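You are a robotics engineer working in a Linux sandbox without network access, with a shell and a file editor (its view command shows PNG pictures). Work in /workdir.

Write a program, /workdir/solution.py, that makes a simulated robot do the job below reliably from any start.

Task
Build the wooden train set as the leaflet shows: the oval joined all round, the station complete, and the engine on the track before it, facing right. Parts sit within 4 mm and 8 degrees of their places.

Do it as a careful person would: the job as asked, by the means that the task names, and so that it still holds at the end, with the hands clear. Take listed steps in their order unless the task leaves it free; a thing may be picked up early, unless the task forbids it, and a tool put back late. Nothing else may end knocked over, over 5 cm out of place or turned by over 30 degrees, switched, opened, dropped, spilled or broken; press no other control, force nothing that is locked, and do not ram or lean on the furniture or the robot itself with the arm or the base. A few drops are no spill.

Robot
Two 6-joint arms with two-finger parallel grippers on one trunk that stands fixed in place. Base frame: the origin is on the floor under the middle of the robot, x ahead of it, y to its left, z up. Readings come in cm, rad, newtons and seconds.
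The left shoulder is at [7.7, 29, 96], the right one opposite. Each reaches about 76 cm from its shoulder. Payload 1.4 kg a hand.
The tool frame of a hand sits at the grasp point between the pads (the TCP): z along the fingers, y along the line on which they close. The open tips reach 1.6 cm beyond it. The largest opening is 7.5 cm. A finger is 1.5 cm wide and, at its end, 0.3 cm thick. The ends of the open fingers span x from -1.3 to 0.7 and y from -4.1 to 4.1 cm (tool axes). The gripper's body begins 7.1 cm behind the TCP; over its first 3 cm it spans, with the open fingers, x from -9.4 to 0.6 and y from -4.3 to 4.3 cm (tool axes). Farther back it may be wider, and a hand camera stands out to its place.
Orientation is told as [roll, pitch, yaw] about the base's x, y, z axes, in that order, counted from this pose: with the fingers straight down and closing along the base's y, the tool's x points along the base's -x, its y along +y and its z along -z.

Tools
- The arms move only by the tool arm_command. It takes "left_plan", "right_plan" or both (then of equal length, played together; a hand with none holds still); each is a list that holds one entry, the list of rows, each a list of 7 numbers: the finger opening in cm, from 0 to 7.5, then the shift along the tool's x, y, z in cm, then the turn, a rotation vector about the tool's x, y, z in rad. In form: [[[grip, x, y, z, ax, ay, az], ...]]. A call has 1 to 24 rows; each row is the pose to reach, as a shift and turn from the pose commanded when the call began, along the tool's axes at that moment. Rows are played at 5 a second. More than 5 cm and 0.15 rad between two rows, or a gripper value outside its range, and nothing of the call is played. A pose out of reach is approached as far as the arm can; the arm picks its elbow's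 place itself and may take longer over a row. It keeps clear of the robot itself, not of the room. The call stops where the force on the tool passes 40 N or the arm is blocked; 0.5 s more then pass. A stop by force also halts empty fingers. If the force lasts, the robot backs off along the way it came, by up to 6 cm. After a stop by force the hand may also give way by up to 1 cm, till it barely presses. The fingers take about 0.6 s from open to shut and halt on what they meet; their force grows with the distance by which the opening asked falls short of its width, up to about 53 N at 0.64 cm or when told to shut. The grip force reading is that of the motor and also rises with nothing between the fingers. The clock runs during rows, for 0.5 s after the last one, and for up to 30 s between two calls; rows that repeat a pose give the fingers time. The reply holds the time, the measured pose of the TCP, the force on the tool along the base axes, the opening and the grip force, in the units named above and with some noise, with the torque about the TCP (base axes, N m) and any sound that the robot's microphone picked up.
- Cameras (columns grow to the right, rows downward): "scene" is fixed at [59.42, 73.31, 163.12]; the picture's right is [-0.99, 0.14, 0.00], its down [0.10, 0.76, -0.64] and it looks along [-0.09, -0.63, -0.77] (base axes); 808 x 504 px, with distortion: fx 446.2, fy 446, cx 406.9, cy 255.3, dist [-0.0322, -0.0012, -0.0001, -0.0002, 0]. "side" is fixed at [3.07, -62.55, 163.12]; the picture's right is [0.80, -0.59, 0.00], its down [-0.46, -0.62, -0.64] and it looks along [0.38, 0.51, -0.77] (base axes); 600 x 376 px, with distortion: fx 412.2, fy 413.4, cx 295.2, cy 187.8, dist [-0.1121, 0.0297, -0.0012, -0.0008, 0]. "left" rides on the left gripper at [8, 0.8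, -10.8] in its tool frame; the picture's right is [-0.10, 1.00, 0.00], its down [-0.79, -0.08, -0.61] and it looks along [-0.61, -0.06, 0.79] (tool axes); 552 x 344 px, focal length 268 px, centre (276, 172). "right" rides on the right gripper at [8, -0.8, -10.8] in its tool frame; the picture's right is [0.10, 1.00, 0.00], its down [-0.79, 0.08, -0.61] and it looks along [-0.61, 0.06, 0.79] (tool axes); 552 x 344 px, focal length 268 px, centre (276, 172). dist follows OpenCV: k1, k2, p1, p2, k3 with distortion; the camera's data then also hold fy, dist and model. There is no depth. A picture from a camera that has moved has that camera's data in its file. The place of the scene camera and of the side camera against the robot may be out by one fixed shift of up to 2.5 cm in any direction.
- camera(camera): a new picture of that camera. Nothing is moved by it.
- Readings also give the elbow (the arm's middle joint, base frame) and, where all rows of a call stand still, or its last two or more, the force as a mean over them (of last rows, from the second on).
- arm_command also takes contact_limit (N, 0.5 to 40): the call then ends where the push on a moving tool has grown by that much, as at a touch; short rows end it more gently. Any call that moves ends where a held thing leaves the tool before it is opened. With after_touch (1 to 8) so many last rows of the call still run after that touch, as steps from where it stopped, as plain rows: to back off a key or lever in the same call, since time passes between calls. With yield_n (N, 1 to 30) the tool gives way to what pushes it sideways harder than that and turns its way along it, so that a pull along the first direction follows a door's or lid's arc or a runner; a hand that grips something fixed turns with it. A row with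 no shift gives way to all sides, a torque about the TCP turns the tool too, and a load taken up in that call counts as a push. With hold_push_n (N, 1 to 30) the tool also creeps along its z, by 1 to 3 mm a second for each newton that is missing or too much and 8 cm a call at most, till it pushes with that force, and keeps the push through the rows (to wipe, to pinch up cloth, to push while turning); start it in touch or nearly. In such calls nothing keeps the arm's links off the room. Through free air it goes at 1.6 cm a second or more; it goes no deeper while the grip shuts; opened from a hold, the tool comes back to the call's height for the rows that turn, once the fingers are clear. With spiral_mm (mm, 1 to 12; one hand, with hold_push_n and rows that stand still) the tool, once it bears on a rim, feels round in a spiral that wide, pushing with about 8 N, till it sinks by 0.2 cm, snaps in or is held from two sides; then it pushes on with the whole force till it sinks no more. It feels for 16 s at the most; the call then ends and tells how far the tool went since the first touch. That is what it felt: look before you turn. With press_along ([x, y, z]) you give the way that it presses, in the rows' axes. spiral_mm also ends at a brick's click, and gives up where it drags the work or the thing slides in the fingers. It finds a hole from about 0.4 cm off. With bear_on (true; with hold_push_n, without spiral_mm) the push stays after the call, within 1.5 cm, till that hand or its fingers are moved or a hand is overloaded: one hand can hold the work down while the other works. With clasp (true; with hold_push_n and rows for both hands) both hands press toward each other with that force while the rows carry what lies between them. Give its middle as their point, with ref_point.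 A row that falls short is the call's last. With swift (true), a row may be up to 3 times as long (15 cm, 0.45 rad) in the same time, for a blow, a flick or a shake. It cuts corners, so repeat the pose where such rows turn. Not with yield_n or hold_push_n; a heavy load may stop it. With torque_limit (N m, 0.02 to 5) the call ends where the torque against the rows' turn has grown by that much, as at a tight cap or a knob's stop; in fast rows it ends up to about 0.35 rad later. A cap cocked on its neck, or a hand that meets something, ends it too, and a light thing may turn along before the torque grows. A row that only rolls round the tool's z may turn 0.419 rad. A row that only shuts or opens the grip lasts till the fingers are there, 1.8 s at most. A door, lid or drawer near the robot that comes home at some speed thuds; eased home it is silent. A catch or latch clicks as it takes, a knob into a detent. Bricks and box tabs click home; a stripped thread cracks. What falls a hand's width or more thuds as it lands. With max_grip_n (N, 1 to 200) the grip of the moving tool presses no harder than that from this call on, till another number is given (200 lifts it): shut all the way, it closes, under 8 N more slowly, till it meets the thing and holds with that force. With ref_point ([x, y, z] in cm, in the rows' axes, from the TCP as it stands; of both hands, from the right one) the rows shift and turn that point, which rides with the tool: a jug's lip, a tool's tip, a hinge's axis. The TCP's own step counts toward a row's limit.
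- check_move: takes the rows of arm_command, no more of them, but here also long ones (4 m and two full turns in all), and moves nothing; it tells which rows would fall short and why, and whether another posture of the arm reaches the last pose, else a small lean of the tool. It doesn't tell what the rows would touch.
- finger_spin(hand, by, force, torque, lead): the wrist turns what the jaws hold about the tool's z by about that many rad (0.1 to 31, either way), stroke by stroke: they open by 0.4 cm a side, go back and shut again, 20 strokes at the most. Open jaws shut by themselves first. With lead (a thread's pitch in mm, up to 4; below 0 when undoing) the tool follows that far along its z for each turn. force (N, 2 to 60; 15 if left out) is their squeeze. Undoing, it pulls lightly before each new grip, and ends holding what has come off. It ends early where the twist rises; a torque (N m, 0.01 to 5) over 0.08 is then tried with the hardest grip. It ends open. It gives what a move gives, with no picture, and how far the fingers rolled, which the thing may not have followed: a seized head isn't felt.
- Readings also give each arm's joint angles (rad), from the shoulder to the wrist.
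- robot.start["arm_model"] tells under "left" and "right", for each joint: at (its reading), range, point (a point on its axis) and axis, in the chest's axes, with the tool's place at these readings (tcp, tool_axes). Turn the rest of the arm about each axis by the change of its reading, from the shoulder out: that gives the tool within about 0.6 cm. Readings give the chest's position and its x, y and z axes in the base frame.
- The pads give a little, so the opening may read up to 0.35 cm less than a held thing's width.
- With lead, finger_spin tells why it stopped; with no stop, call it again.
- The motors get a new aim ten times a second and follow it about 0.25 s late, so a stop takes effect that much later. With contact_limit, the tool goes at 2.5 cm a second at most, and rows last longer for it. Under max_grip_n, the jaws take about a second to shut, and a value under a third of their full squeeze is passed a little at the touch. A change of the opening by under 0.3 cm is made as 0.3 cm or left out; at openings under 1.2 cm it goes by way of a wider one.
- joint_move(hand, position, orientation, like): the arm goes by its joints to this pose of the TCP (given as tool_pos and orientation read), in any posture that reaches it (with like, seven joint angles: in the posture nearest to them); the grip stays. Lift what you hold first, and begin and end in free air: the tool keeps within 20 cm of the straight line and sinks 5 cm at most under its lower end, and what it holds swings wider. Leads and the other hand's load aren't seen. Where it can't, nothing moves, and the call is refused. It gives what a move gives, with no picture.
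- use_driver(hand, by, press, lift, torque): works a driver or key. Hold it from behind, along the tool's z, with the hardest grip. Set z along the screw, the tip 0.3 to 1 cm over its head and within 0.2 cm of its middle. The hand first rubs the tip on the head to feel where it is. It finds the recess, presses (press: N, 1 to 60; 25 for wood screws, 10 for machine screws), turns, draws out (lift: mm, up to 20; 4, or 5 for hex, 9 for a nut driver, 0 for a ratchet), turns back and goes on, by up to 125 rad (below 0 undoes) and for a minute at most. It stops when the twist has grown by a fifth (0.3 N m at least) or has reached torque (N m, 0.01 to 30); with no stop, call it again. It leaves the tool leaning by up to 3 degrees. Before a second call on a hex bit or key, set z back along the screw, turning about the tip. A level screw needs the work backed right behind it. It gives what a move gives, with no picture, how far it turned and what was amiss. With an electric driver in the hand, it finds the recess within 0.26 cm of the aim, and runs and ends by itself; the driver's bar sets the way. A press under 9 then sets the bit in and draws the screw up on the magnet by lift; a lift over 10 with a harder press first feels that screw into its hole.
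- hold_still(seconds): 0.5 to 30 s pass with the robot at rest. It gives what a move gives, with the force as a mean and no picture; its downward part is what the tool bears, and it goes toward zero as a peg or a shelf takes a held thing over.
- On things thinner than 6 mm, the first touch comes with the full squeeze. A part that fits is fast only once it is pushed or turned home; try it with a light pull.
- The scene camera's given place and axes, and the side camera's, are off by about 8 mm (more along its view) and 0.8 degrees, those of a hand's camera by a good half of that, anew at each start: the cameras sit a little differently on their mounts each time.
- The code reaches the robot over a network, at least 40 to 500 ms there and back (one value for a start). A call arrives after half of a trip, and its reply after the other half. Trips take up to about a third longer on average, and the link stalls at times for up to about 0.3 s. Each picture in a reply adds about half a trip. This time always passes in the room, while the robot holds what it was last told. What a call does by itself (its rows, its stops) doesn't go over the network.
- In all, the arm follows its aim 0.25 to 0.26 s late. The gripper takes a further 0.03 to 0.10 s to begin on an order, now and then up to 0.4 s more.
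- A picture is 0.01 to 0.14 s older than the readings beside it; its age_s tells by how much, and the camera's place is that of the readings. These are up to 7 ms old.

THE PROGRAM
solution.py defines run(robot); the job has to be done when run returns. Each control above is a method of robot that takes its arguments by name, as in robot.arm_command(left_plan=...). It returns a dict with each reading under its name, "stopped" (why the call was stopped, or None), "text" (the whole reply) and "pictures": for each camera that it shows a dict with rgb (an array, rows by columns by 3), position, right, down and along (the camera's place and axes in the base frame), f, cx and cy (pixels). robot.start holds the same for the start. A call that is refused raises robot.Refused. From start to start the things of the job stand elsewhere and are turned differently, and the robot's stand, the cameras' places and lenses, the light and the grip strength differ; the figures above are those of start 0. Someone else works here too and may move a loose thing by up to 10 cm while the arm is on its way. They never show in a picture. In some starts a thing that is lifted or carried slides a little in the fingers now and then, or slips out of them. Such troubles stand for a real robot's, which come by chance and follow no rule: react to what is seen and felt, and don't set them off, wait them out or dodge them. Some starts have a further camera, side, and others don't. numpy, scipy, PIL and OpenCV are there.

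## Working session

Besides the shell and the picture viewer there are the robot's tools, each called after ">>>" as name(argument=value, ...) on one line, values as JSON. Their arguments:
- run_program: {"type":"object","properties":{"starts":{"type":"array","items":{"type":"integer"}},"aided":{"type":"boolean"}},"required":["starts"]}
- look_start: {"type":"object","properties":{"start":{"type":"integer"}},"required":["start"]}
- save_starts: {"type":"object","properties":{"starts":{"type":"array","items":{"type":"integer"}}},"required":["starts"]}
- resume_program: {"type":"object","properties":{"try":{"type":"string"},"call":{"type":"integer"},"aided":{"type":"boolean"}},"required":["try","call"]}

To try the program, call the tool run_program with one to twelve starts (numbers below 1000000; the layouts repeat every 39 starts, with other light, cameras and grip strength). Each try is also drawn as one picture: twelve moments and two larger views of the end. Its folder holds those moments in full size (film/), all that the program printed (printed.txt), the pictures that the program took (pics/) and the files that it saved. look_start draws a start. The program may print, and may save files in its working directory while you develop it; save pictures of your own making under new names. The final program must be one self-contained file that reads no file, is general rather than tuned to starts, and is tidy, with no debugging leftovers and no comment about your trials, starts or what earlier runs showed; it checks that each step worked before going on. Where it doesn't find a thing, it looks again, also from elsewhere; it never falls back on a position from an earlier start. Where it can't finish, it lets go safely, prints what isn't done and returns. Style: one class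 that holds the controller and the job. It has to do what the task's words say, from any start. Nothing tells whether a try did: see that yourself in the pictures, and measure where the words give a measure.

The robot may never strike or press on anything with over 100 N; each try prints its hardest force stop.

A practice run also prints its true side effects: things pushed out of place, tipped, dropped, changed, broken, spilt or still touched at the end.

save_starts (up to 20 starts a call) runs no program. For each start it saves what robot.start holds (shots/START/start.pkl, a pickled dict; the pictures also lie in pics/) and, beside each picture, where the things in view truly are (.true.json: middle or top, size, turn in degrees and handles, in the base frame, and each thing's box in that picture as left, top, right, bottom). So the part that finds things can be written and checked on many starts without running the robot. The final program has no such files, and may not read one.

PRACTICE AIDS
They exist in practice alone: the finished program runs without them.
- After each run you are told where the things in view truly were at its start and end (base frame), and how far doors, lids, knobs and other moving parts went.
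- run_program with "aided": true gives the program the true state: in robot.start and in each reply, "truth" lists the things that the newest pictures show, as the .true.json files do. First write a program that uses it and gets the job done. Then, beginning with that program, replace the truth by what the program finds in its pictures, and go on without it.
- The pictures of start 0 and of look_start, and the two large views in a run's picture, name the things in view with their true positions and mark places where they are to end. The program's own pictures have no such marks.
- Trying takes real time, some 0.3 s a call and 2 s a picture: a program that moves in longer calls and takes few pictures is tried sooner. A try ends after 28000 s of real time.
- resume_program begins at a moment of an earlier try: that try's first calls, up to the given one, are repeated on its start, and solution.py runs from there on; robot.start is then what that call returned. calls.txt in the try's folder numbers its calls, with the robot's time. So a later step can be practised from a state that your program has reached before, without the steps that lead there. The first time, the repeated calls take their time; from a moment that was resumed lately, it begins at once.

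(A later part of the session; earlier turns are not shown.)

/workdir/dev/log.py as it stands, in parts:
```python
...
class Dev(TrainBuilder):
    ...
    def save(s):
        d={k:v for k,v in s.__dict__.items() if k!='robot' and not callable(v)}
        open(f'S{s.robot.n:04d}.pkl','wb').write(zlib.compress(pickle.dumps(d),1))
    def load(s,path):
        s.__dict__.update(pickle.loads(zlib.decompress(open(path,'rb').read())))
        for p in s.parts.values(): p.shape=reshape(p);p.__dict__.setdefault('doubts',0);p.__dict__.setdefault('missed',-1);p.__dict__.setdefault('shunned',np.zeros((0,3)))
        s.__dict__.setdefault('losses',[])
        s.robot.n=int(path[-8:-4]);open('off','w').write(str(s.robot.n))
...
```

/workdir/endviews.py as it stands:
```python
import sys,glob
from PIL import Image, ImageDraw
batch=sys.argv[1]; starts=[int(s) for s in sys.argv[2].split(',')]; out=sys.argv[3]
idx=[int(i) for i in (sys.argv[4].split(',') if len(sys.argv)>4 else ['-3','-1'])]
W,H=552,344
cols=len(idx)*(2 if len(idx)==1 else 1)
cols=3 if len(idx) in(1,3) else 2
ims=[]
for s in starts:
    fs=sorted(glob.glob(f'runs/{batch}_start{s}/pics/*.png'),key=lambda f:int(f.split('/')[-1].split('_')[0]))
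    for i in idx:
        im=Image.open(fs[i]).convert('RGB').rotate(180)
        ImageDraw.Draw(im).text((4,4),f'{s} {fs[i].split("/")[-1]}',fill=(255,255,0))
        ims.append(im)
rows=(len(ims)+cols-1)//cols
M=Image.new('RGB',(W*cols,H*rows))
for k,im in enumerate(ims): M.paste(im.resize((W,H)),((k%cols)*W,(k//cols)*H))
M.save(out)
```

```bash
cd /workdir && cp solution.py final_v3.py && cat > m056.txt <<'EOF'
335 30.9 5.9 -90 40.1 -10.2 23 27.1 -5.4 -68 32.6 -10.4 -23 26.9 16.6 -113 46.1 6.7 90 32.1 22.0 -158 39.6 22.3 157 45.2 -4.7 67 45.1 17.2 112 26.0 5.9 -90 32.0 8.9 32.0 3.0 30.0 -1.6 -91 36.2 13.4 35.9 -1.6
336 32.3 4.4 -89 33.3 20.5 -156 41.9 -11.6 24 28.8 -7.1 -67 34.4 -12.0 -22 47.6 5.4 90 28.4 14.8 -112 46.8 -6.0 69 40.8 20.9 158 46.4 15.8 113 27.6 4.1 -89 33.6 1.4 33.4 7.4 31.6 -3.2 -89 37.4 11.9 37.5 -3.1
337 30.5 5.7 -90 44.9 -4.9 68 32.3 -10.7 -23 26.9 -5.6 -68 39.8 -10.5 22 45.9 6.6 90 26.6 16.4 -112 44.8 17.0 113 31.6 21.8 -158 39.1 22.0 157 25.6 5.6 -90 31.7 2.7 31.8 8.7 29.6 -1.8 -90 35.8 13.2 35.6 -1.8
338 35.1 -6.4 -90 49.6 -17.0 67 36.8 -22.8 -23 44.4 -22.6 22 31.5 -17.7 -68 50.5 -5.6 90 31.2 4.3 -113 36.3 9.8 -158 43.9 10.0 157 49.4 5.0 112 30.3 -6.4 -90 36.4 -3.4 36.3 -9.5 34.2 -13.9 -90 40.3 -13.9 40.4 1.0
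339(one_post_unlisted) 32.7 2.0 -90 33.8 18.0 -158 29.1 -9.4 -67 42.2 -14.1 22 34.7 -14.5 -22 48.0 2.9 90 28.8 12.5 -112 47.2 -8.5 68 41.2 18.3 158 46.8 13.3 113 27.9 1.9 -90 33.9 4.9 33.9 -1.0 31.9 -5.5 -89 37.9 -5.5 37.8 9.5
340 30.5 6.2 -90 45.0 -4.3 68 32.5 -10.2 -21 26.3 16.8 -111 40.1 -9.8 23 45.9 7.3 91 31.4 22.3 -157 44.5 17.7 114 38.9 22.7 158 26.9 -5.2 -68 25.7 6.2 -90 31.6 9.3 31.6 3.2 29.7 -1.4 -90 35.7 13.8 35.7 -1.2
341 32.4 -1.9 -91 46.7 -12.5 67 34.1 -18.3 -23 28.7 -13.2 -67 41.7 -17.9 22 47.7 -1.1 89 28.7 8.8 -113 46.7 9.3 112 33.7 14.2 -158 41.2 14.5 157 27.7 -1.7 -91 33.6 1.1 33.5 -4.9 31.4 -9.4 -90 37.5 -9.5 37.6 5.6
342 30.5 -5.5 -89 40.1 -21.5 23 32.7 -22.0 -22 45.1 -15.9 68 27.0 -17.0 -67 45.8 -4.4 91 26.4 5.0 -111 44.4 6.0 114 38.8 11.0 158 31.3 10.6 -157 25.7 -5.4 -89 31.7 -2.5 31.7 -8.5 29.8 -13.1 -86 35.7 -12.9 35.6 2.0
343 30.4 6.3 -89 39.9 -9.6 23 27.0 -5.1 -66 32.5 -10.0 -21 31.3 22.5 -157 45.7 7.5 91 44.9 -4.0 69 44.3 18.0 114 38.8 23.0 158 26.4 16.9 -111 25.6 6.2 -89 31.7 3.4 31.6 9.4 29.8 -1.2 -89 35.4 14.0 35.7 -1.1
344 30.6 6.3 -89 40.3 -9.6 22 32.7 -10.0 -22 31.5 22.4 -156 26.6 16.8 -112 45.9 7.4 91 39.1 22.9 158 27.2 -5.0 -67 45.2 -4.0 68 44.5 17.9 113 25.8 6.3 -89 31.8 3.3 31.8 9.4 30.0 -1.2 -89 35.7 14.0 35.9 -1.1
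345 30.4 -5.8 -90 44.8 -16.5 67 26.8 -17.2 -68 32.3 -22.2 -23 39.8 -22.0 22 45.8 -5.1 90 26.5 4.8 -112 31.6 10.3 -158 44.6 5.4 113 39.0 10.5 157 25.6 -5.8 -91 31.6 -2.8 31.6 -8.8 29.5 -13.3 -90 35.5 -13.3 35.6 1.6
356 30.6 4.4 -89 40.2 -11.4 23 32.7 -11.9 -22 45.2 -6.0 68 26.7 14.9 -113 45.9 5.4 90 31.7 20.6 -157 27.1 -6.9 -67 44.6 16.0 114 39.1 21.0 158 25.9 4.4 -90 31.8 1.5 31.7 7.4 29.8 -3.1 -89 35.7 12.0 35.8 -3.0
EOF
python3 meas.py m056.txt; python3 endviews.py 056 335,336,337,338,339,340,341,342,343,344,345,356 v/e056.png -1
grep -n -v "camera$\|arm_command$" runs/056_start343/calls.txt
python3 - <<'EOF'
import glob,json,numpy as np
R='runs/056_start343'
fs=sorted(glob.glob(R+'/pics/*.json'),key=lambda f:int(f.split('/')[-1].split('_')[0]))
fs=[f for f in fs if not f.split('/')[-1].startswith('000') and 'true' not in f]
L=[l.split() for l in open(R+'/calls.txt')]
cams=[l for l in L if l[-1]=='camera'];J=[int(l[0]) for l in L if 'joint_move' in l][2:]
for f,c in zip(fs,cams):
    if any(abs(int(c[0])-j)<9 for j in J):
        j=json.load(open(f));print(c[0],c[1],f.split('/')[-1],np.round(j['position']),np.round(j['along'],2))
EOF
```

```text
335 track 2.0 mm 1.0 deg | engine 1.1 mm 0.5 deg | dowels 1.4 mm, signal 0.5 deg
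336 track 1.6 mm 1.0 deg | engine 2.8 mm 0.5 deg | dowels 1.0 mm, signal 0.5 deg
337 track 2.0 mm 1.0 deg | engine 1.7 mm 0.5 deg | dowels 0.7 mm, signal 0.5 deg
338 track 1.9 mm 0.5 deg | engine 0.4 mm 0.5 deg | dowels 0.9 mm, signal 0.5 deg
339(one_post_unlisted) track 1.3 mm 0.6 deg | engine 0.9 mm 0.1 deg | dowels 1.0 mm, signal 0.9 deg
340 track 2.3 mm 1.2 deg | engine 0.3 mm 0.3 deg | dowels 1.3 mm, signal 0.3 deg
341 track 2.1 mm 1.2 deg | engine 1.7 mm 0.3 deg | dowels 1.1 mm, signal 0.7 deg
342 track 1.8 mm 1.0 deg | engine 1.4 mm 0.5 deg | dowels 1.0 mm, signal 3.5 deg
343 track 2.9 mm 0.9 deg | engine 0.2 mm 0.4 deg | dowels 1.0 mm, signal 0.4 deg
344 track 2.4 mm 1.6 deg | engine 0.9 mm 0.1 deg | dowels 1.1 mm, signal 0.1 deg
345 track 1.6 mm 1.0 deg | engine 0.4 mm 0.5 deg | dowels 0.8 mm, signal 0.5 deg
356 track 1.9 mm 1.0 deg | engine 1.1 mm 0.5 deg | dowels 0.9 mm, signal 0.5 deg
1:1 1.6 s joint_move
2:2 2.6 s joint_move
339:339 453.2 s joint_move
345:345 458.9 s joint_move
361:361 475.4 s joint_move
331 442.2 373_left.json [24. 21. 87.] [ 0.58  0.16 -0.8 ]
334 445.3 377_left.json [24. 21. 89.] [ 0.59  0.16 -0.79]
336 449.9 379_left.json [20. 40. 98.] [ 0.   -0.12 -0.99]
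340 453.5 383_left.json [20. 40. 99.] [ 0.   -0.12 -0.99]
342 455.7 385_left.json [20. 40. 98.] [-0.01 -0.12 -0.99]
346 459.1 389_left.json [20. 40. 99.] [-0.01 -0.12 -0.99]
348 461.3 391_left.json [20. 41. 98.] [-0.   -0.12 -0.99]
354 468.2 400_left.json [21. 40. 96.] [-0.03 -0.11 -0.99]
356 469.9 403_left.json [21. 40. 90.] [-0.04 -0.11 -0.99]
362 475.7 409_left.json [22. 39. 97.] [-0.04 -0.11 -0.99]
364 480.9 411_left.json [15. 37. 95.] [ 0.28  0.52 -0.81]
366 482.8 413_left.json [15. 37. 89.] [ 0.28  0.53 -0.8 ]
```

View /workdir/v/e056.png

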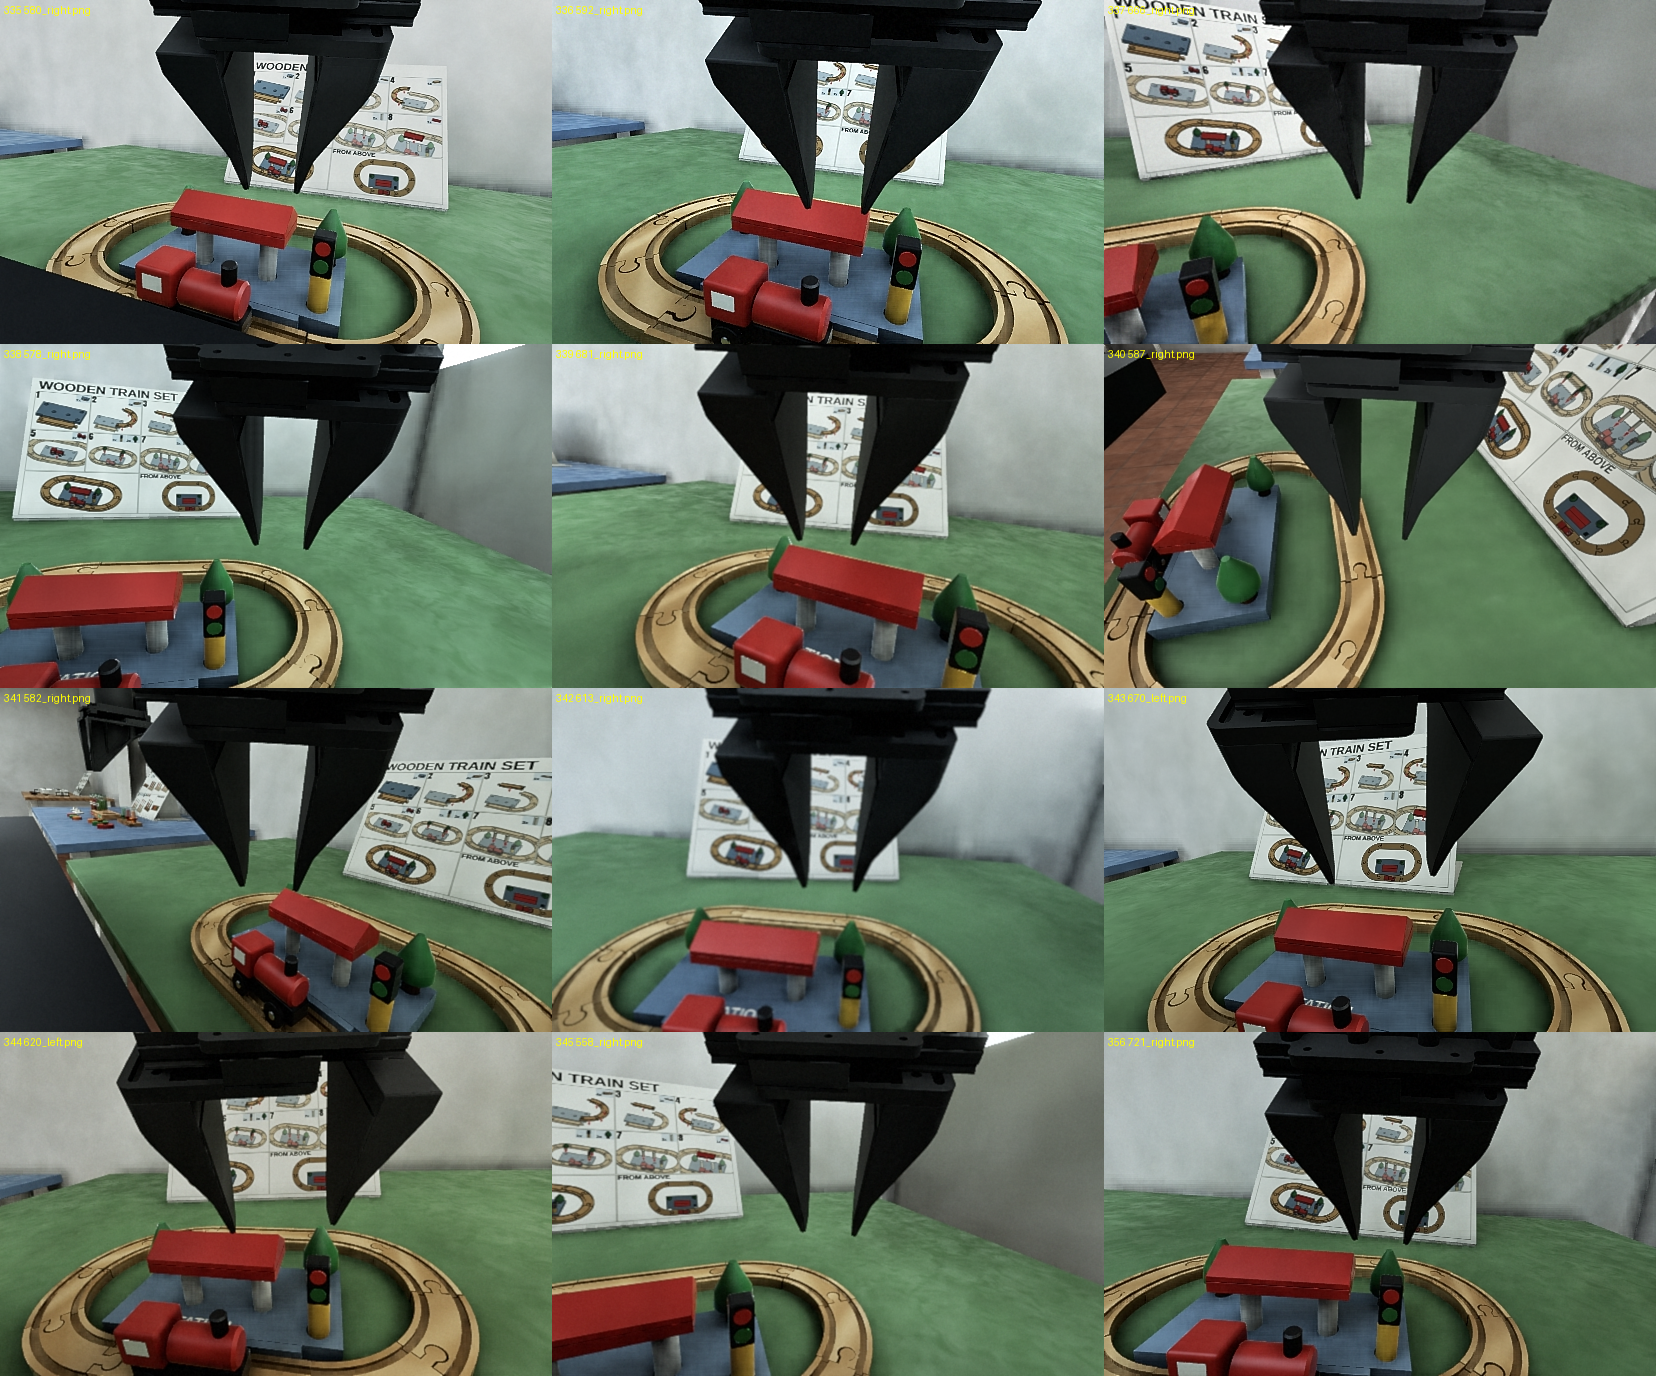

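>>> run_program(starts=[346,347,348,349,350])

```text
start 346: the program ran to its end; ended at 762 s after 567 calls; force stops 0; side effects: none; picture: runs/057_start346/film.png
truly, at the start (base frame, cm): toy station middle [40.5, 4.2, 74.9], turned -82.0 degrees; curved track middle [61.6, -9.4, 74.6], turned 32.0 degrees; curved track middle [61.1, -20.9, 74.6], turned 83.0 degrees; curved track middle [48.6, -17.5, 74.6], turned -102.0 degrees; curved track middle [39.6, -23.6, 74.6], turned -67.0 degrees; straight track middle [40.1, -48.2, 74.6], turned 143.0 degrees; curved track middle [62.6, 29.7, 74.6], turned -17.0 degrees; curved track middle [51.5, 41.5, 74.6], turned -68.0 degrees; curved track middle [48.1, 26.3, 74.6], turned -36.0 degrees; curved track middle [38.3, 26.1, 74.6], turned -93.0 degrees; toy engine middle [41.9, 38.5, 76.6], turned -92.0 degrees; roof post middle [69.5, -44.6, 77.0], turned -127.0 degrees; roof post middle [63.2, -30.5, 77.0], turned -133.0 degrees; toy signal middle [72.5, -26.8, 77.5], turned -109.0 degrees; toy tree middle [67.5, 41.0, 77.3], turned -114.0 degrees; toy tree middle [51.7, -32.1, 77.3], turned -129.0 degrees
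truly, at the end (base frame, cm): toy station middle [34.9, 6.2, 74.9], turned -90.0 degrees; curved track middle [49.3, -4.3, 74.6], turned 67.0 degrees; curved track middle [30.8, 16.7, 74.6], turned -112.0 degrees; curved track middle [44.3, -9.9, 74.6], turned 22.0 degrees; curved track middle [36.8, -10.1, 74.6], turned -22.0 degrees; straight track middle [50.2, 7.1, 74.6], turned 90.0 degrees; curved track middle [35.9, 22.3, 74.6], turned -158.0 degrees; curved track middle [43.4, 22.7, 74.6], turned 157.0 degrees; curved track middle [49.0, 17.6, 74.6], turned 112.0 degrees; curved track middle [31.2, -5.1, 74.6], turned -68.0 degrees; toy engine middle [30.0, 6.3, 77.6], turned -90.0 degrees; roof post middle [36.1, 3.2, 77.5], turned 121.0 degrees; roof post middle [36.1, 9.2, 77.5], turned -53.0 degrees; toy signal middle [34.0, -1.3, 78.0], turned -90.0 degrees; toy tree middle [40.0, -1.2, 77.8], turned 23.0 degrees; toy tree middle [40.1, 13.7, 77.8], turned -65.0 degrees
The train set is built.

start 347: the program ran to its end; ended at 702 s after 511 calls; force stops 0; side effects: none; picture: runs/057_start347/film.png
truly, at the start (base frame, cm): toy station middle [37.2, 0.9, 74.9], turned 10.0 degrees; curved track middle [55.9, -25.1, 74.6], turned 87.0 degrees; curved track middle [44.6, -23.0, 74.6], turned 121.0 degrees; curved track middle [33.9, -23.5, 74.6], turned -100.0 degrees; curved track middle [24.1, -14.9, 74.6], turned -113.0 degrees; straight track middle [23.4, -46.6, 74.6], turned -99.0 degrees; curved track middle [54.0, 30.5, 74.6], turned -118.0 degrees; curved track middle [49.5, 18.1, 74.6], turned 154.0 degrees; curved track middle [42.0, 28.2, 74.6], turned 17.0 degrees; curved track middle [26.4, 19.9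, 74.6], turned -91.0 degrees; toy engine middle [24.6, 42.9, 76.6], turned 15.0 degrees; roof post middle [45.0, -14.2, 77.0], turned -33.0 degrees; roof post middle [54.8, -13.5, 77.0], turned -52.0 degrees; toy signal middle [46.0, -38.3, 77.5], turned -121.0 degrees; toy tree middle [32.4, 20.5, 77.3], turned -110.0 degrees; toy tree middle [68.0, -29.7, 77.3], turned 172.0 degrees
truly, at the end (base frame, cm): toy station middle [30.5, -4.4, 74.9], turned -90.0 degrees; curved track middle [45.0, -14.9, 74.6], turned 67.0 degrees; curved track middle [39.9, -20.5, 74.6], turned 22.0 degrees; curved track middle [32.2, -20.8, 74.6], turned -22.0 degrees; curved track middle [26.8, -15.8, 74.6], turned -68.0 degrees; straight track middle [45.8, -3.6, 74.6], turned 90.0 degrees; curved track middle [44.7, 7.0, 74.6], turned 113.0 degrees; curved track middle [39.2, 12.1, 74.6], turned 158.0 degrees; curved track middle [31.8, 11.7, 74.6], turned -157.0 degrees; curved track middle [26.7, 6.2, 74.6], turned -113.0 degrees; toy engine middle [25.8, -4.3, 77.6], turned -89.0 degrees; roof post middle [31.7, -1.4, 77.5], turned -151.0 degrees; roof post middle [31.7, -7.4, 77.5], turned 20.0 degrees; toy signal middle [29.7, -11.9, 78.0], turned -90.0 degrees; toy tree middle [35.8, 3.1, 77.8], turned -136.0 degrees; toy tree middle [35.6, -11.9, 77.8], turned 25.0 degrees
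The train set is built.

start 348: the program ran to its end; ended at 769 s after 555 calls; force stops 0; side effects: none; picture: runs/057_start348/film.png
truly, at the start (base frame, cm): toy station middle [35.6, 8.4, 74.9], turned -73.0 degrees; curved track middle [47.4, -8.0, 74.6], turned -22.0 degrees; curved track middle [38.8, -28.0, 74.6], turned 157.0 degrees; curved track middle [33.6, -11.7, 74.6], turned 87.0 degrees; curved track middle [23.5, -13.6, 74.6], turned -83.0 degrees; straight track middle [21.6, -31.1, 74.6], turned -83.0 degrees; curved track middle [51.6, 28.6, 74.6], turned 84.0 degrees; curved track middle [35.3, 28.2, 74.6], turned -156.0 degrees; curved track middle [38.7, 43.0, 74.6], turned 14.0 degrees; curved track middle [23.2, 38.2, 74.6], turned -88.0 degrees; toy engine middle [36.7, 53.4, 76.6], turned 151.0 degrees; roof post middle [57.0, -25.5, 77.0], turned -14.0 degrees; roof post middle [39.1, -34.7, 77.0], turned -35.0 degrees; toy signal middle [55.8, -14.1, 77.5], turned -71.0 degrees; toy tree middle [49.3, 60.3, 77.3], turned 18.0 degrees; toy tree middle [42.7, -19.4, 77.3], turned 79.0 degrees
truly, at the end (base frame, cm): toy station middle [30.5, 6.2, 74.9], turned -90.0 degrees; curved track middle [39.8, -10.0, 74.6], turned 22.0 degrees; curved track middle [26.6, 16.8, 74.6], turned -112.0 degrees; curved track middle [26.9, -5.2, 74.6], turned -67.0 degrees; curved track middle [32.4, -10.2, 74.6], turned -23.0 degrees; straight track middle [45.8, 7.1, 74.6], turned 90.0 degrees; curved track middle [44.9, -4.4, 74.6], turned 67.0 degrees; curved track middle [44.7, 17.6, 74.6], turned 113.0 degrees; curved track middle [39.2, 22.7, 74.6], turned 157.0 degrees; curved track middle [31.6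, 22.3, 74.6], turned -158.0 degrees; toy engine middle [25.7, 6.3, 77.6], turned -90.0 degrees; roof post middle [31.7, 9.2, 77.5], turned 4.0 degrees; toy signal middle [29.8, -1.3, 78.0], turned -90.0 degrees; toy tree middle [35.7, -1.3, 77.8], turned -43.0 degrees; toy tree middle [35.7, 13.6, 77.8], turned 94.0 degrees; station roof middle [31.6, 6.3, 81.0], turned 90.0 degrees
Setback: the fingers do not get round the signal
The train set is built.

start 349: the program ran to its end; ended at 788 s after 594 calls; force stops 0; side effects: none; picture: runs/057_start349/film.png
truly, at the start (base frame, cm): toy station middle [42.1, 14.6, 74.9], turned -39.0 degrees; curved track middle [59.5, -10.3, 74.6], turned 5.0 degrees; curved track middle [49.6, -9.0, 74.6], turned 91.0 degrees; curved track middle [42.6, -18.9, 74.6], turned -86.0 degrees; curved track middle [37.6, -5.6, 74.6], turned -85.0 degrees; straight track middle [38.9, -30.8, 74.6], turned 11.0 degrees; curved track middle [67.4, 34.1, 74.6], turned 155.0 degrees; curved track middle [55.9, 37.4, 74.6], turned -96.0 degrees; curved track middle [45.7, 37.6, 74.6], turned 84.0 degrees; curved track middle [31.8, 32.3, 74.6], turned -86.0 degrees; toy engine middle [30.9, 54.6, 76.6], turned 82.0 degrees; roof post middle [43.3, -10.4, 77.0], turned -55.0 degrees; roof post middle [61.8, -2.6, 77.0], turned -179.0 degrees; toy signal middle [49.9, -24.4, 77.5], turned -57.0 degrees; toy tree middle [39.3, 49.9, 77.3], turned -122.0 degrees; toy tree middle [52.5, -35.6, 77.3], turned -8.0 degrees
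truly, at the end (base frame, cm): toy station middle [34.9, -5.6, 74.9], turned -90.0 degrees; curved track middle [36.6, -22.1, 74.6], turned -23.0 degrees; curved track middle [31.3, -16.9, 74.6], turned -68.0 degrees; curved track middle [49.2, -16.3, 74.6], turned 67.0 degrees; curved track middle [36.1, 10.5, 74.6], turned -158.0 degrees; straight track middle [50.2, -4.8, 74.6], turned 90.0 degrees; curved track middle [31.1, 5.1, 74.6], turned -112.0 degrees; curved track middle [49.1, 5.7, 74.6], turned 112.0 degrees; curved track middle [43.5, 10.8, 74.6], turned 157.0 degrees; curved track middle [44.1, -21.7, 74.6], turned 22.0 degrees; toy engine middle [30.1, -5.5, 77.6], turned -90.0 degrees; roof post middle [36.1, -2.5, 77.5], turned -166.0 degrees; roof post middle [36.1, -8.5, 77.5], turned -33.0 degrees; toy signal middle [34.1, -13.0, 78.0], turned -90.0 degrees; toy tree middle [40.1, 1.9, 77.8], turned 26.0 degrees; toy tree middle [40.0, -13.1, 77.8], turned 60.0 degrees
Setback: the post is not where it was expected
Setback: the roof does not go into its seat
The train set is built.

start 350: the program ran to its end; ended at 816 s after 615 calls; force stops 0; side effects: none; picture: runs/057_start350/film.png
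truly, at the start (base frame, cm): toy station middle [40.2, 1.7, 74.9], turned -7.0 degrees; curved track middle [53.6, -24.3, 74.6], turned 101.0 degrees; curved track middle [45.0, -23.9, 74.6], turned 93.0 degrees; curved track middle [37.5, -23.6, 74.6], turned -87.0 degrees; curved track middle [28.3, -23.0, 74.6], turned -76.0 degrees; straight track middle [41.5, -34.8, 74.6], turned -6.0 degrees; curved track middle [57.3, 25.7, 74.6], turned -70.0 degrees; curved track middle [58.0, 12.5, 74.6], turned -166.0 degrees; curved track middle [41.6, 18.8, 74.6], turned -112.0 degrees; curved track middle [33.0, 25.2, 74.6], turned -92.0 degrees; toy engine middle [38.0, 44.0, 76.6], turned 26.0 degrees; roof post middle [30.9, -12.4, 77.0], turned 24.0 degrees; roof post middle [67.8, -34.9, 77.0], turned -57.0 degrees; toy signal middle [61.2, -23.7, 77.5], turned -110.0 degrees; toy tree middle [40.6, 52.6, 77.3], turned -2.0 degrees; toy tree middle [26.0, -35.2, 77.3], turned 136.0 degrees
truly, at the end (base frame, cm): toy station middle [30.3, -6.8, 74.9], turned -89.0 degrees; curved track middle [44.9, -17.0, 74.6], turned 68.0 degrees; curved track middle [40.0, -22.5, 74.6], turned 24.0 degrees; curved track middle [32.4, -23.1, 74.6], turned -18.0 degrees; curved track middle [26.8, -18.2, 74.6], turned -68.0 degrees; straight track middle [45.7, -5.6, 74.6], turned 91.0 degrees; curved track middle [31.3, 9.3, 74.6], turned -156.0 degrees; curved track middle [26.3, 3.7, 74.6], turned -112.0 degrees; curved track middle [44.2, 4.8, 74.6], turned 114.0 degrees; curved track middle [38.8, 9.8, 74.6], turned 158.0 degrees; toy engine middle [25.5, -6.9, 77.6], turned -89.0 degrees; roof post middle [31.4, -3.8, 77.5], turned 82.0 degrees; roof post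 middle [31.6, -9.8, 77.5], turned 93.0 degrees; toy signal middle [29.6, -14.4, 78.0], turned -88.0 degrees; toy tree middle [35.4, 0.9, 77.8], turned -67.0 degrees; toy tree middle [35.6, -14.2, 77.8], turned 150.0 degrees
Setback: the curve is not where it was expected
Setback: the right arm was stopped: stopped in row 2 (right hand): the held thing left the tool; the commanded pose is now the measured one
Setback: the right arm was stopped: stopped in row 1 (right hand): the held thing left the tool; the commanded pose is now the measured one
Setback: the right arm was stopped: stopped in row 1 (right hand): the held thing left the tool; the commanded pose is now the measured one
Setback: the right arm was stopped: stopped in row 2 (right hand): the held thing left the tool; the commanded pose is now the measured one
The train set is built.
```

```bash
cd /workdir && cmp solution.py final_v3.py && cmp solution.py runs/057_start350/solution.py && echo same && cat > m057.txt <<'EOF'
346 34.9 6.2 -90 49.3 -4.3 67 30.8 16.7 -112 44.3 -9.9 22 36.8 -10.1 -22 50.2 7.1 90 35.9 22.3 -158 43.4 22.7 157 49.0 17.6 112 31.2 -5.1 -68 30.0 6.3 -90 36.1 3.2 36.1 9.2 34.0 -1.3 -90 40.0 -1.2 40.1 13.7
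347 30.5 -4.4 -90 45.0 -14.9 67 39.9 -20.5 22 32.2 -20.8 -22 26.8 -15.8 -68 45.8 -3.6 90 44.7 7.0 113 39.2 12.1 158 31.8 11.7 -157 26.7 6.2 -113 25.8 -4.3 -89 31.7 -1.4 31.7 -7.4 29.7 -11.9 -90 35.8 3.1 35.6 -11.9
348(one_post_unlisted) 30.5 6.2 -90 39.8 -10.0 22 26.6 16.8 -112 26.9 -5.2 -67 32.4 -10.2 -23 45.8 7.1 90 44.9 -4.4 67 44.7 17.6 113 39.2 22.7 157 31.6 22.3 -158 25.7 6.3 -90 31.7 9.2 31.7 3.2 29.8 -1.3 -90 35.7 -1.3 35.7 13.6
349 34.9 -5.6 -90 36.6 -22.1 -23 31.3 -16.9 -68 49.2 -16.3 67 36.1 10.5 -158 50.2 -4.8 90 31.1 5.1 -112 49.1 5.7 112 43.5 10.8 157 44.1 -21.7 22 30.1 -5.5 -90 36.1 -2.5 36.1 -8.5 34.1 -13.0 -90 40.1 1.9 40.0 -13.1
350 30.3 -6.8 -89 44.9 -17.0 68 40.0 -22.5 24 32.4 -23.1 -18 26.8 -18.2 -68 45.7 -5.6 91 31.3 9.3 -156 26.3 3.7 -112 44.2 4.8 114 38.8 9.8 158 25.5 -6.9 -89 31.4 -3.8 31.6 -9.8 29.6 -14.4 -88 35.4 0.9 35.6 -14.2
EOF
python3 meas.py m057.txt; python3 endviews.py 057 346,347,348,349,350 v/e057.png -1
cat runs/056_*/printed.txt runs/057_*/printed.txt | cut -c1-100 | sed 's/stopped in row [0-9]*//' | sort | uniq -c | sort -rn; grep -L Setback runs/056_*/printed.txt runs/057_*/printed.txt | wc -l; grep -n -v "camera$\|arm_command$" runs/057_start350/calls.txt
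```

```text
same
346 track 2.2 mm 0.7 deg | engine 1.3 mm 0.2 deg | dowels 1.4 mm, signal 0.2 deg
347 track 2.0 mm 0.9 deg | engine 1.2 mm 1.4 deg | dowels 0.6 mm, signal 0.4 deg
348(one_post_unlisted) track 1.9 mm 0.6 deg | engine 1.1 mm 0.1 deg | dowels 1.1 mm, signal 0.1 deg
349 track 2.2 mm 0.6 deg | engine 0.9 mm 0.1 deg | dowels 1.0 mm, signal 0.1 deg
350 track 2.1 mm 3.5 deg | engine 0.2 mm 0.0 deg | dowels 1.1 mm, signal 1.0 deg
     17 The train set is built.
      5 Setback: the curve is not where it was expected
      4 Setback: the right arm was stopped:  (right hand): the held thing left the tool; the
      3 Setback: the left arm was stopped: None
      3 Setback: the fingers did not close on the station as they should
      3 Setback: it found no way there; nothing moved
      2 Setback: the roof does not go into its seat
      2 Setback: the fingers do not get round the curve
      1 Setback: the straight is not where it was expected
      1 Setback: the station is not where it was expected
      1 Setback: the post is not where it was expected
      1 Setback: the left arm was stopped:  (left hand): the held thing left the tool; the c
      1 Setback: the fingers do not get round the signal
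      1 Setback: the curve does not go into its seat
4
1:1 1.3 s joint_move
2:2 2.6 s joint_move
89:89 128.4 s joint_move
104:104 145.4 s joint_move
145:145 196.8 s joint_move
187:187 259.3 s joint_move
```

View /workdir/v/e057.png

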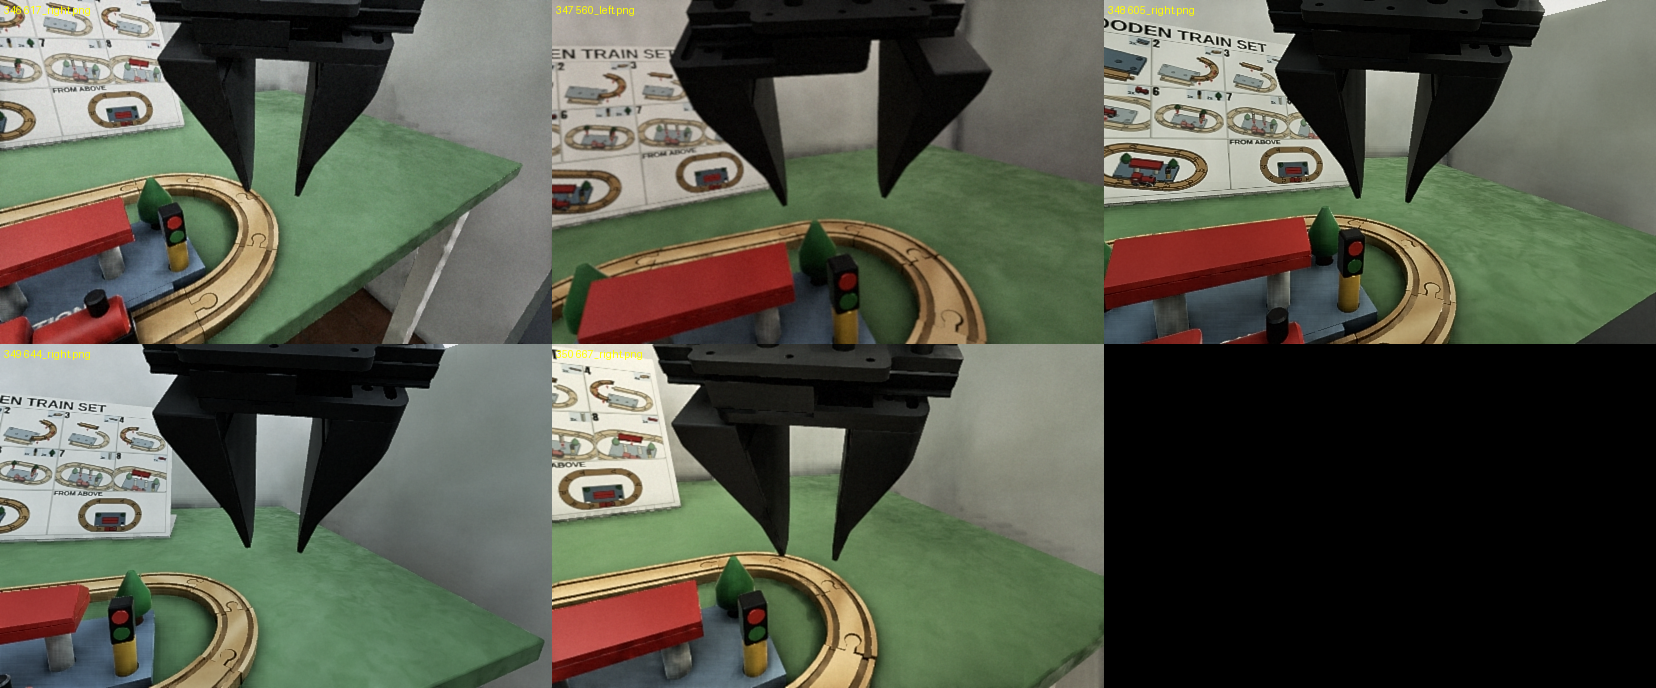

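View /workdir/runs/057_start350/film.png

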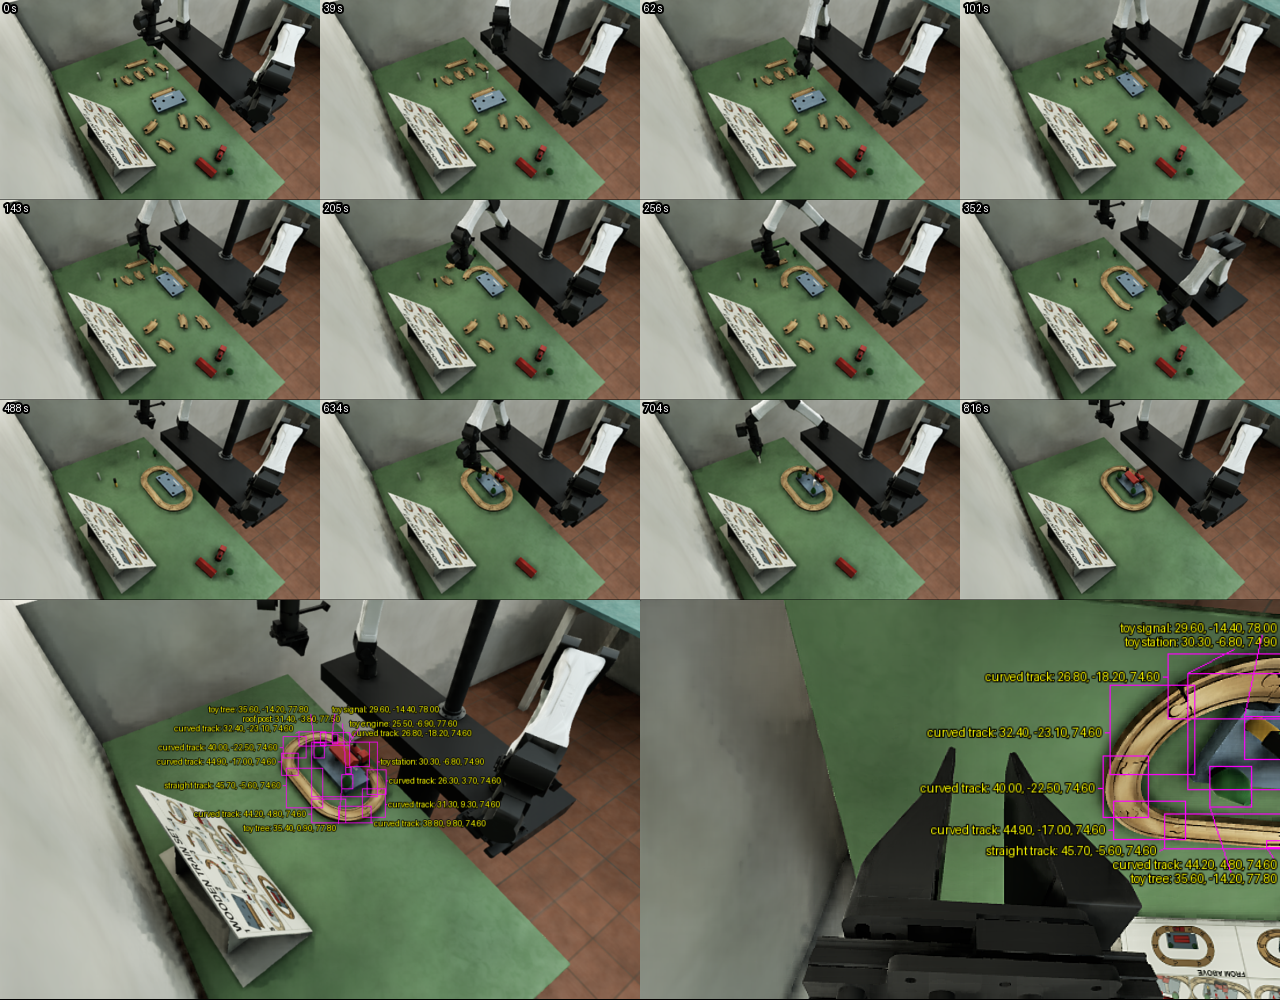

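```bash
cd /workdir && python3 - <<'EOF'
import glob
from PIL import Image, ImageDraw
R='runs/057_start350'
fs=sorted(glob.glob(R+'/pics/*.png'),key=lambda f:int(f.split('/')[-1].split('_')[0]))
fs=[f for f in fs if not f.split('/')[-1].startswith('000')]
L=[l.split() for l in open(R+'/calls.txt')]
cams=[int(l[0]) for l in L if l[-1]=='camera']
sel=[]
for j in (89,104,145,187):
    k=max(i for i,c in enumerate(cams) if c<j);sel+=[k,k+1]
sel+=[len(fs)-3,len(fs)-2]
M=Image.new('RGB',(414*4,258*3))
for n,k in enumerate(sel):
    im=Image.open(fs[k]).convert('RGB').rotate(180).resize((414,258));ImageDraw.Draw(im).text((4,4),'call %d'%cams[k],fill=(255,255,0));M.paste(im,((n%4)*414,(n//4)*258))
M.save('v/s.png')
EOF
python3 -c "import ast;ast.parse(open('solution.py').read())" && grep -n -i "open(\|truth\|pickle\|# dev\|trial\|batch [0-9]" solution.py; grep -c "^class " solution.py
```

```text
1
```

View /workdir/v/s.png

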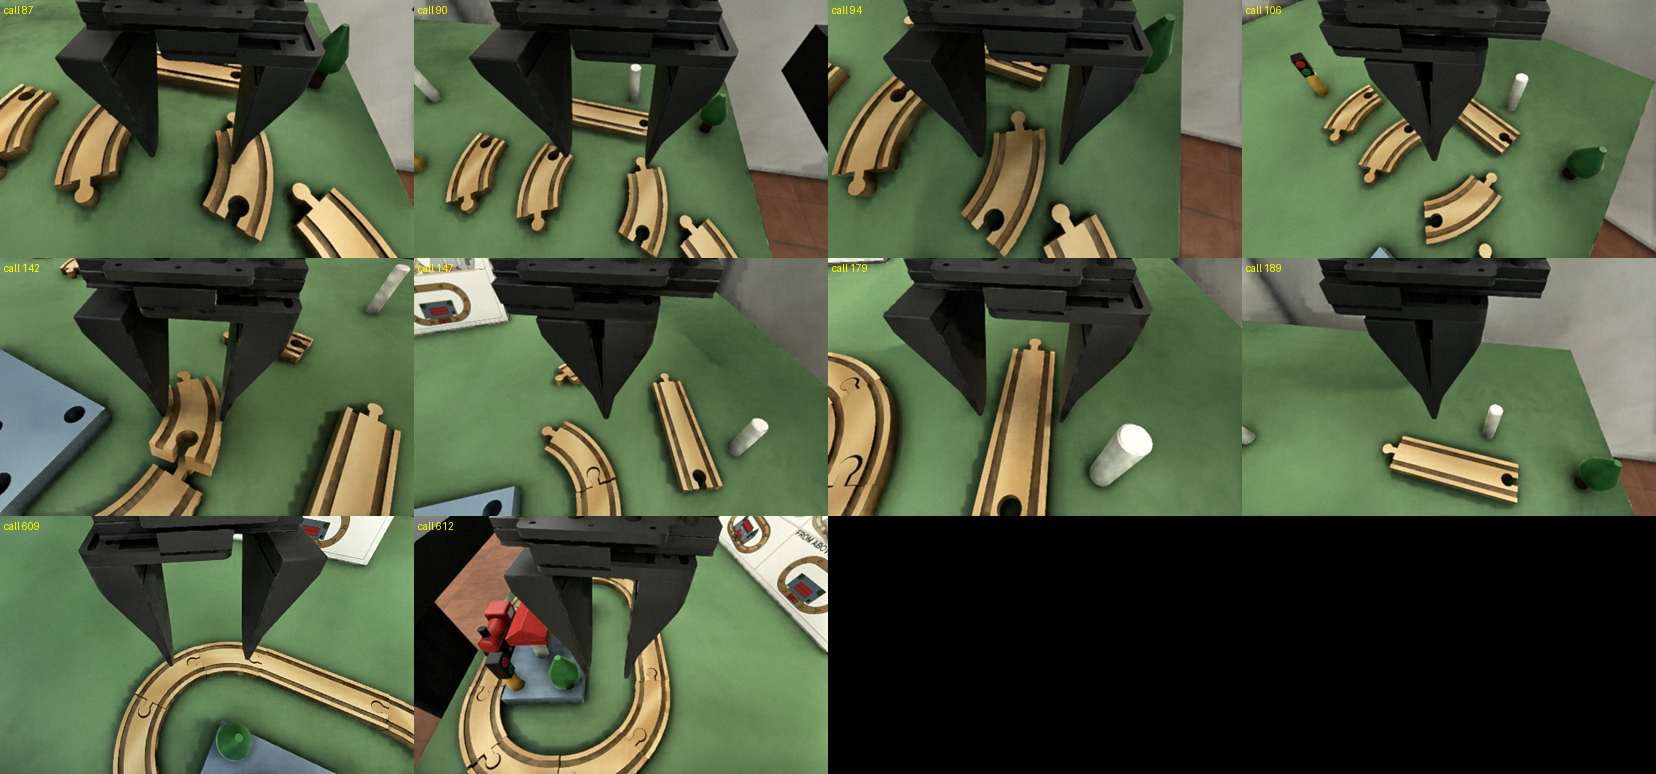

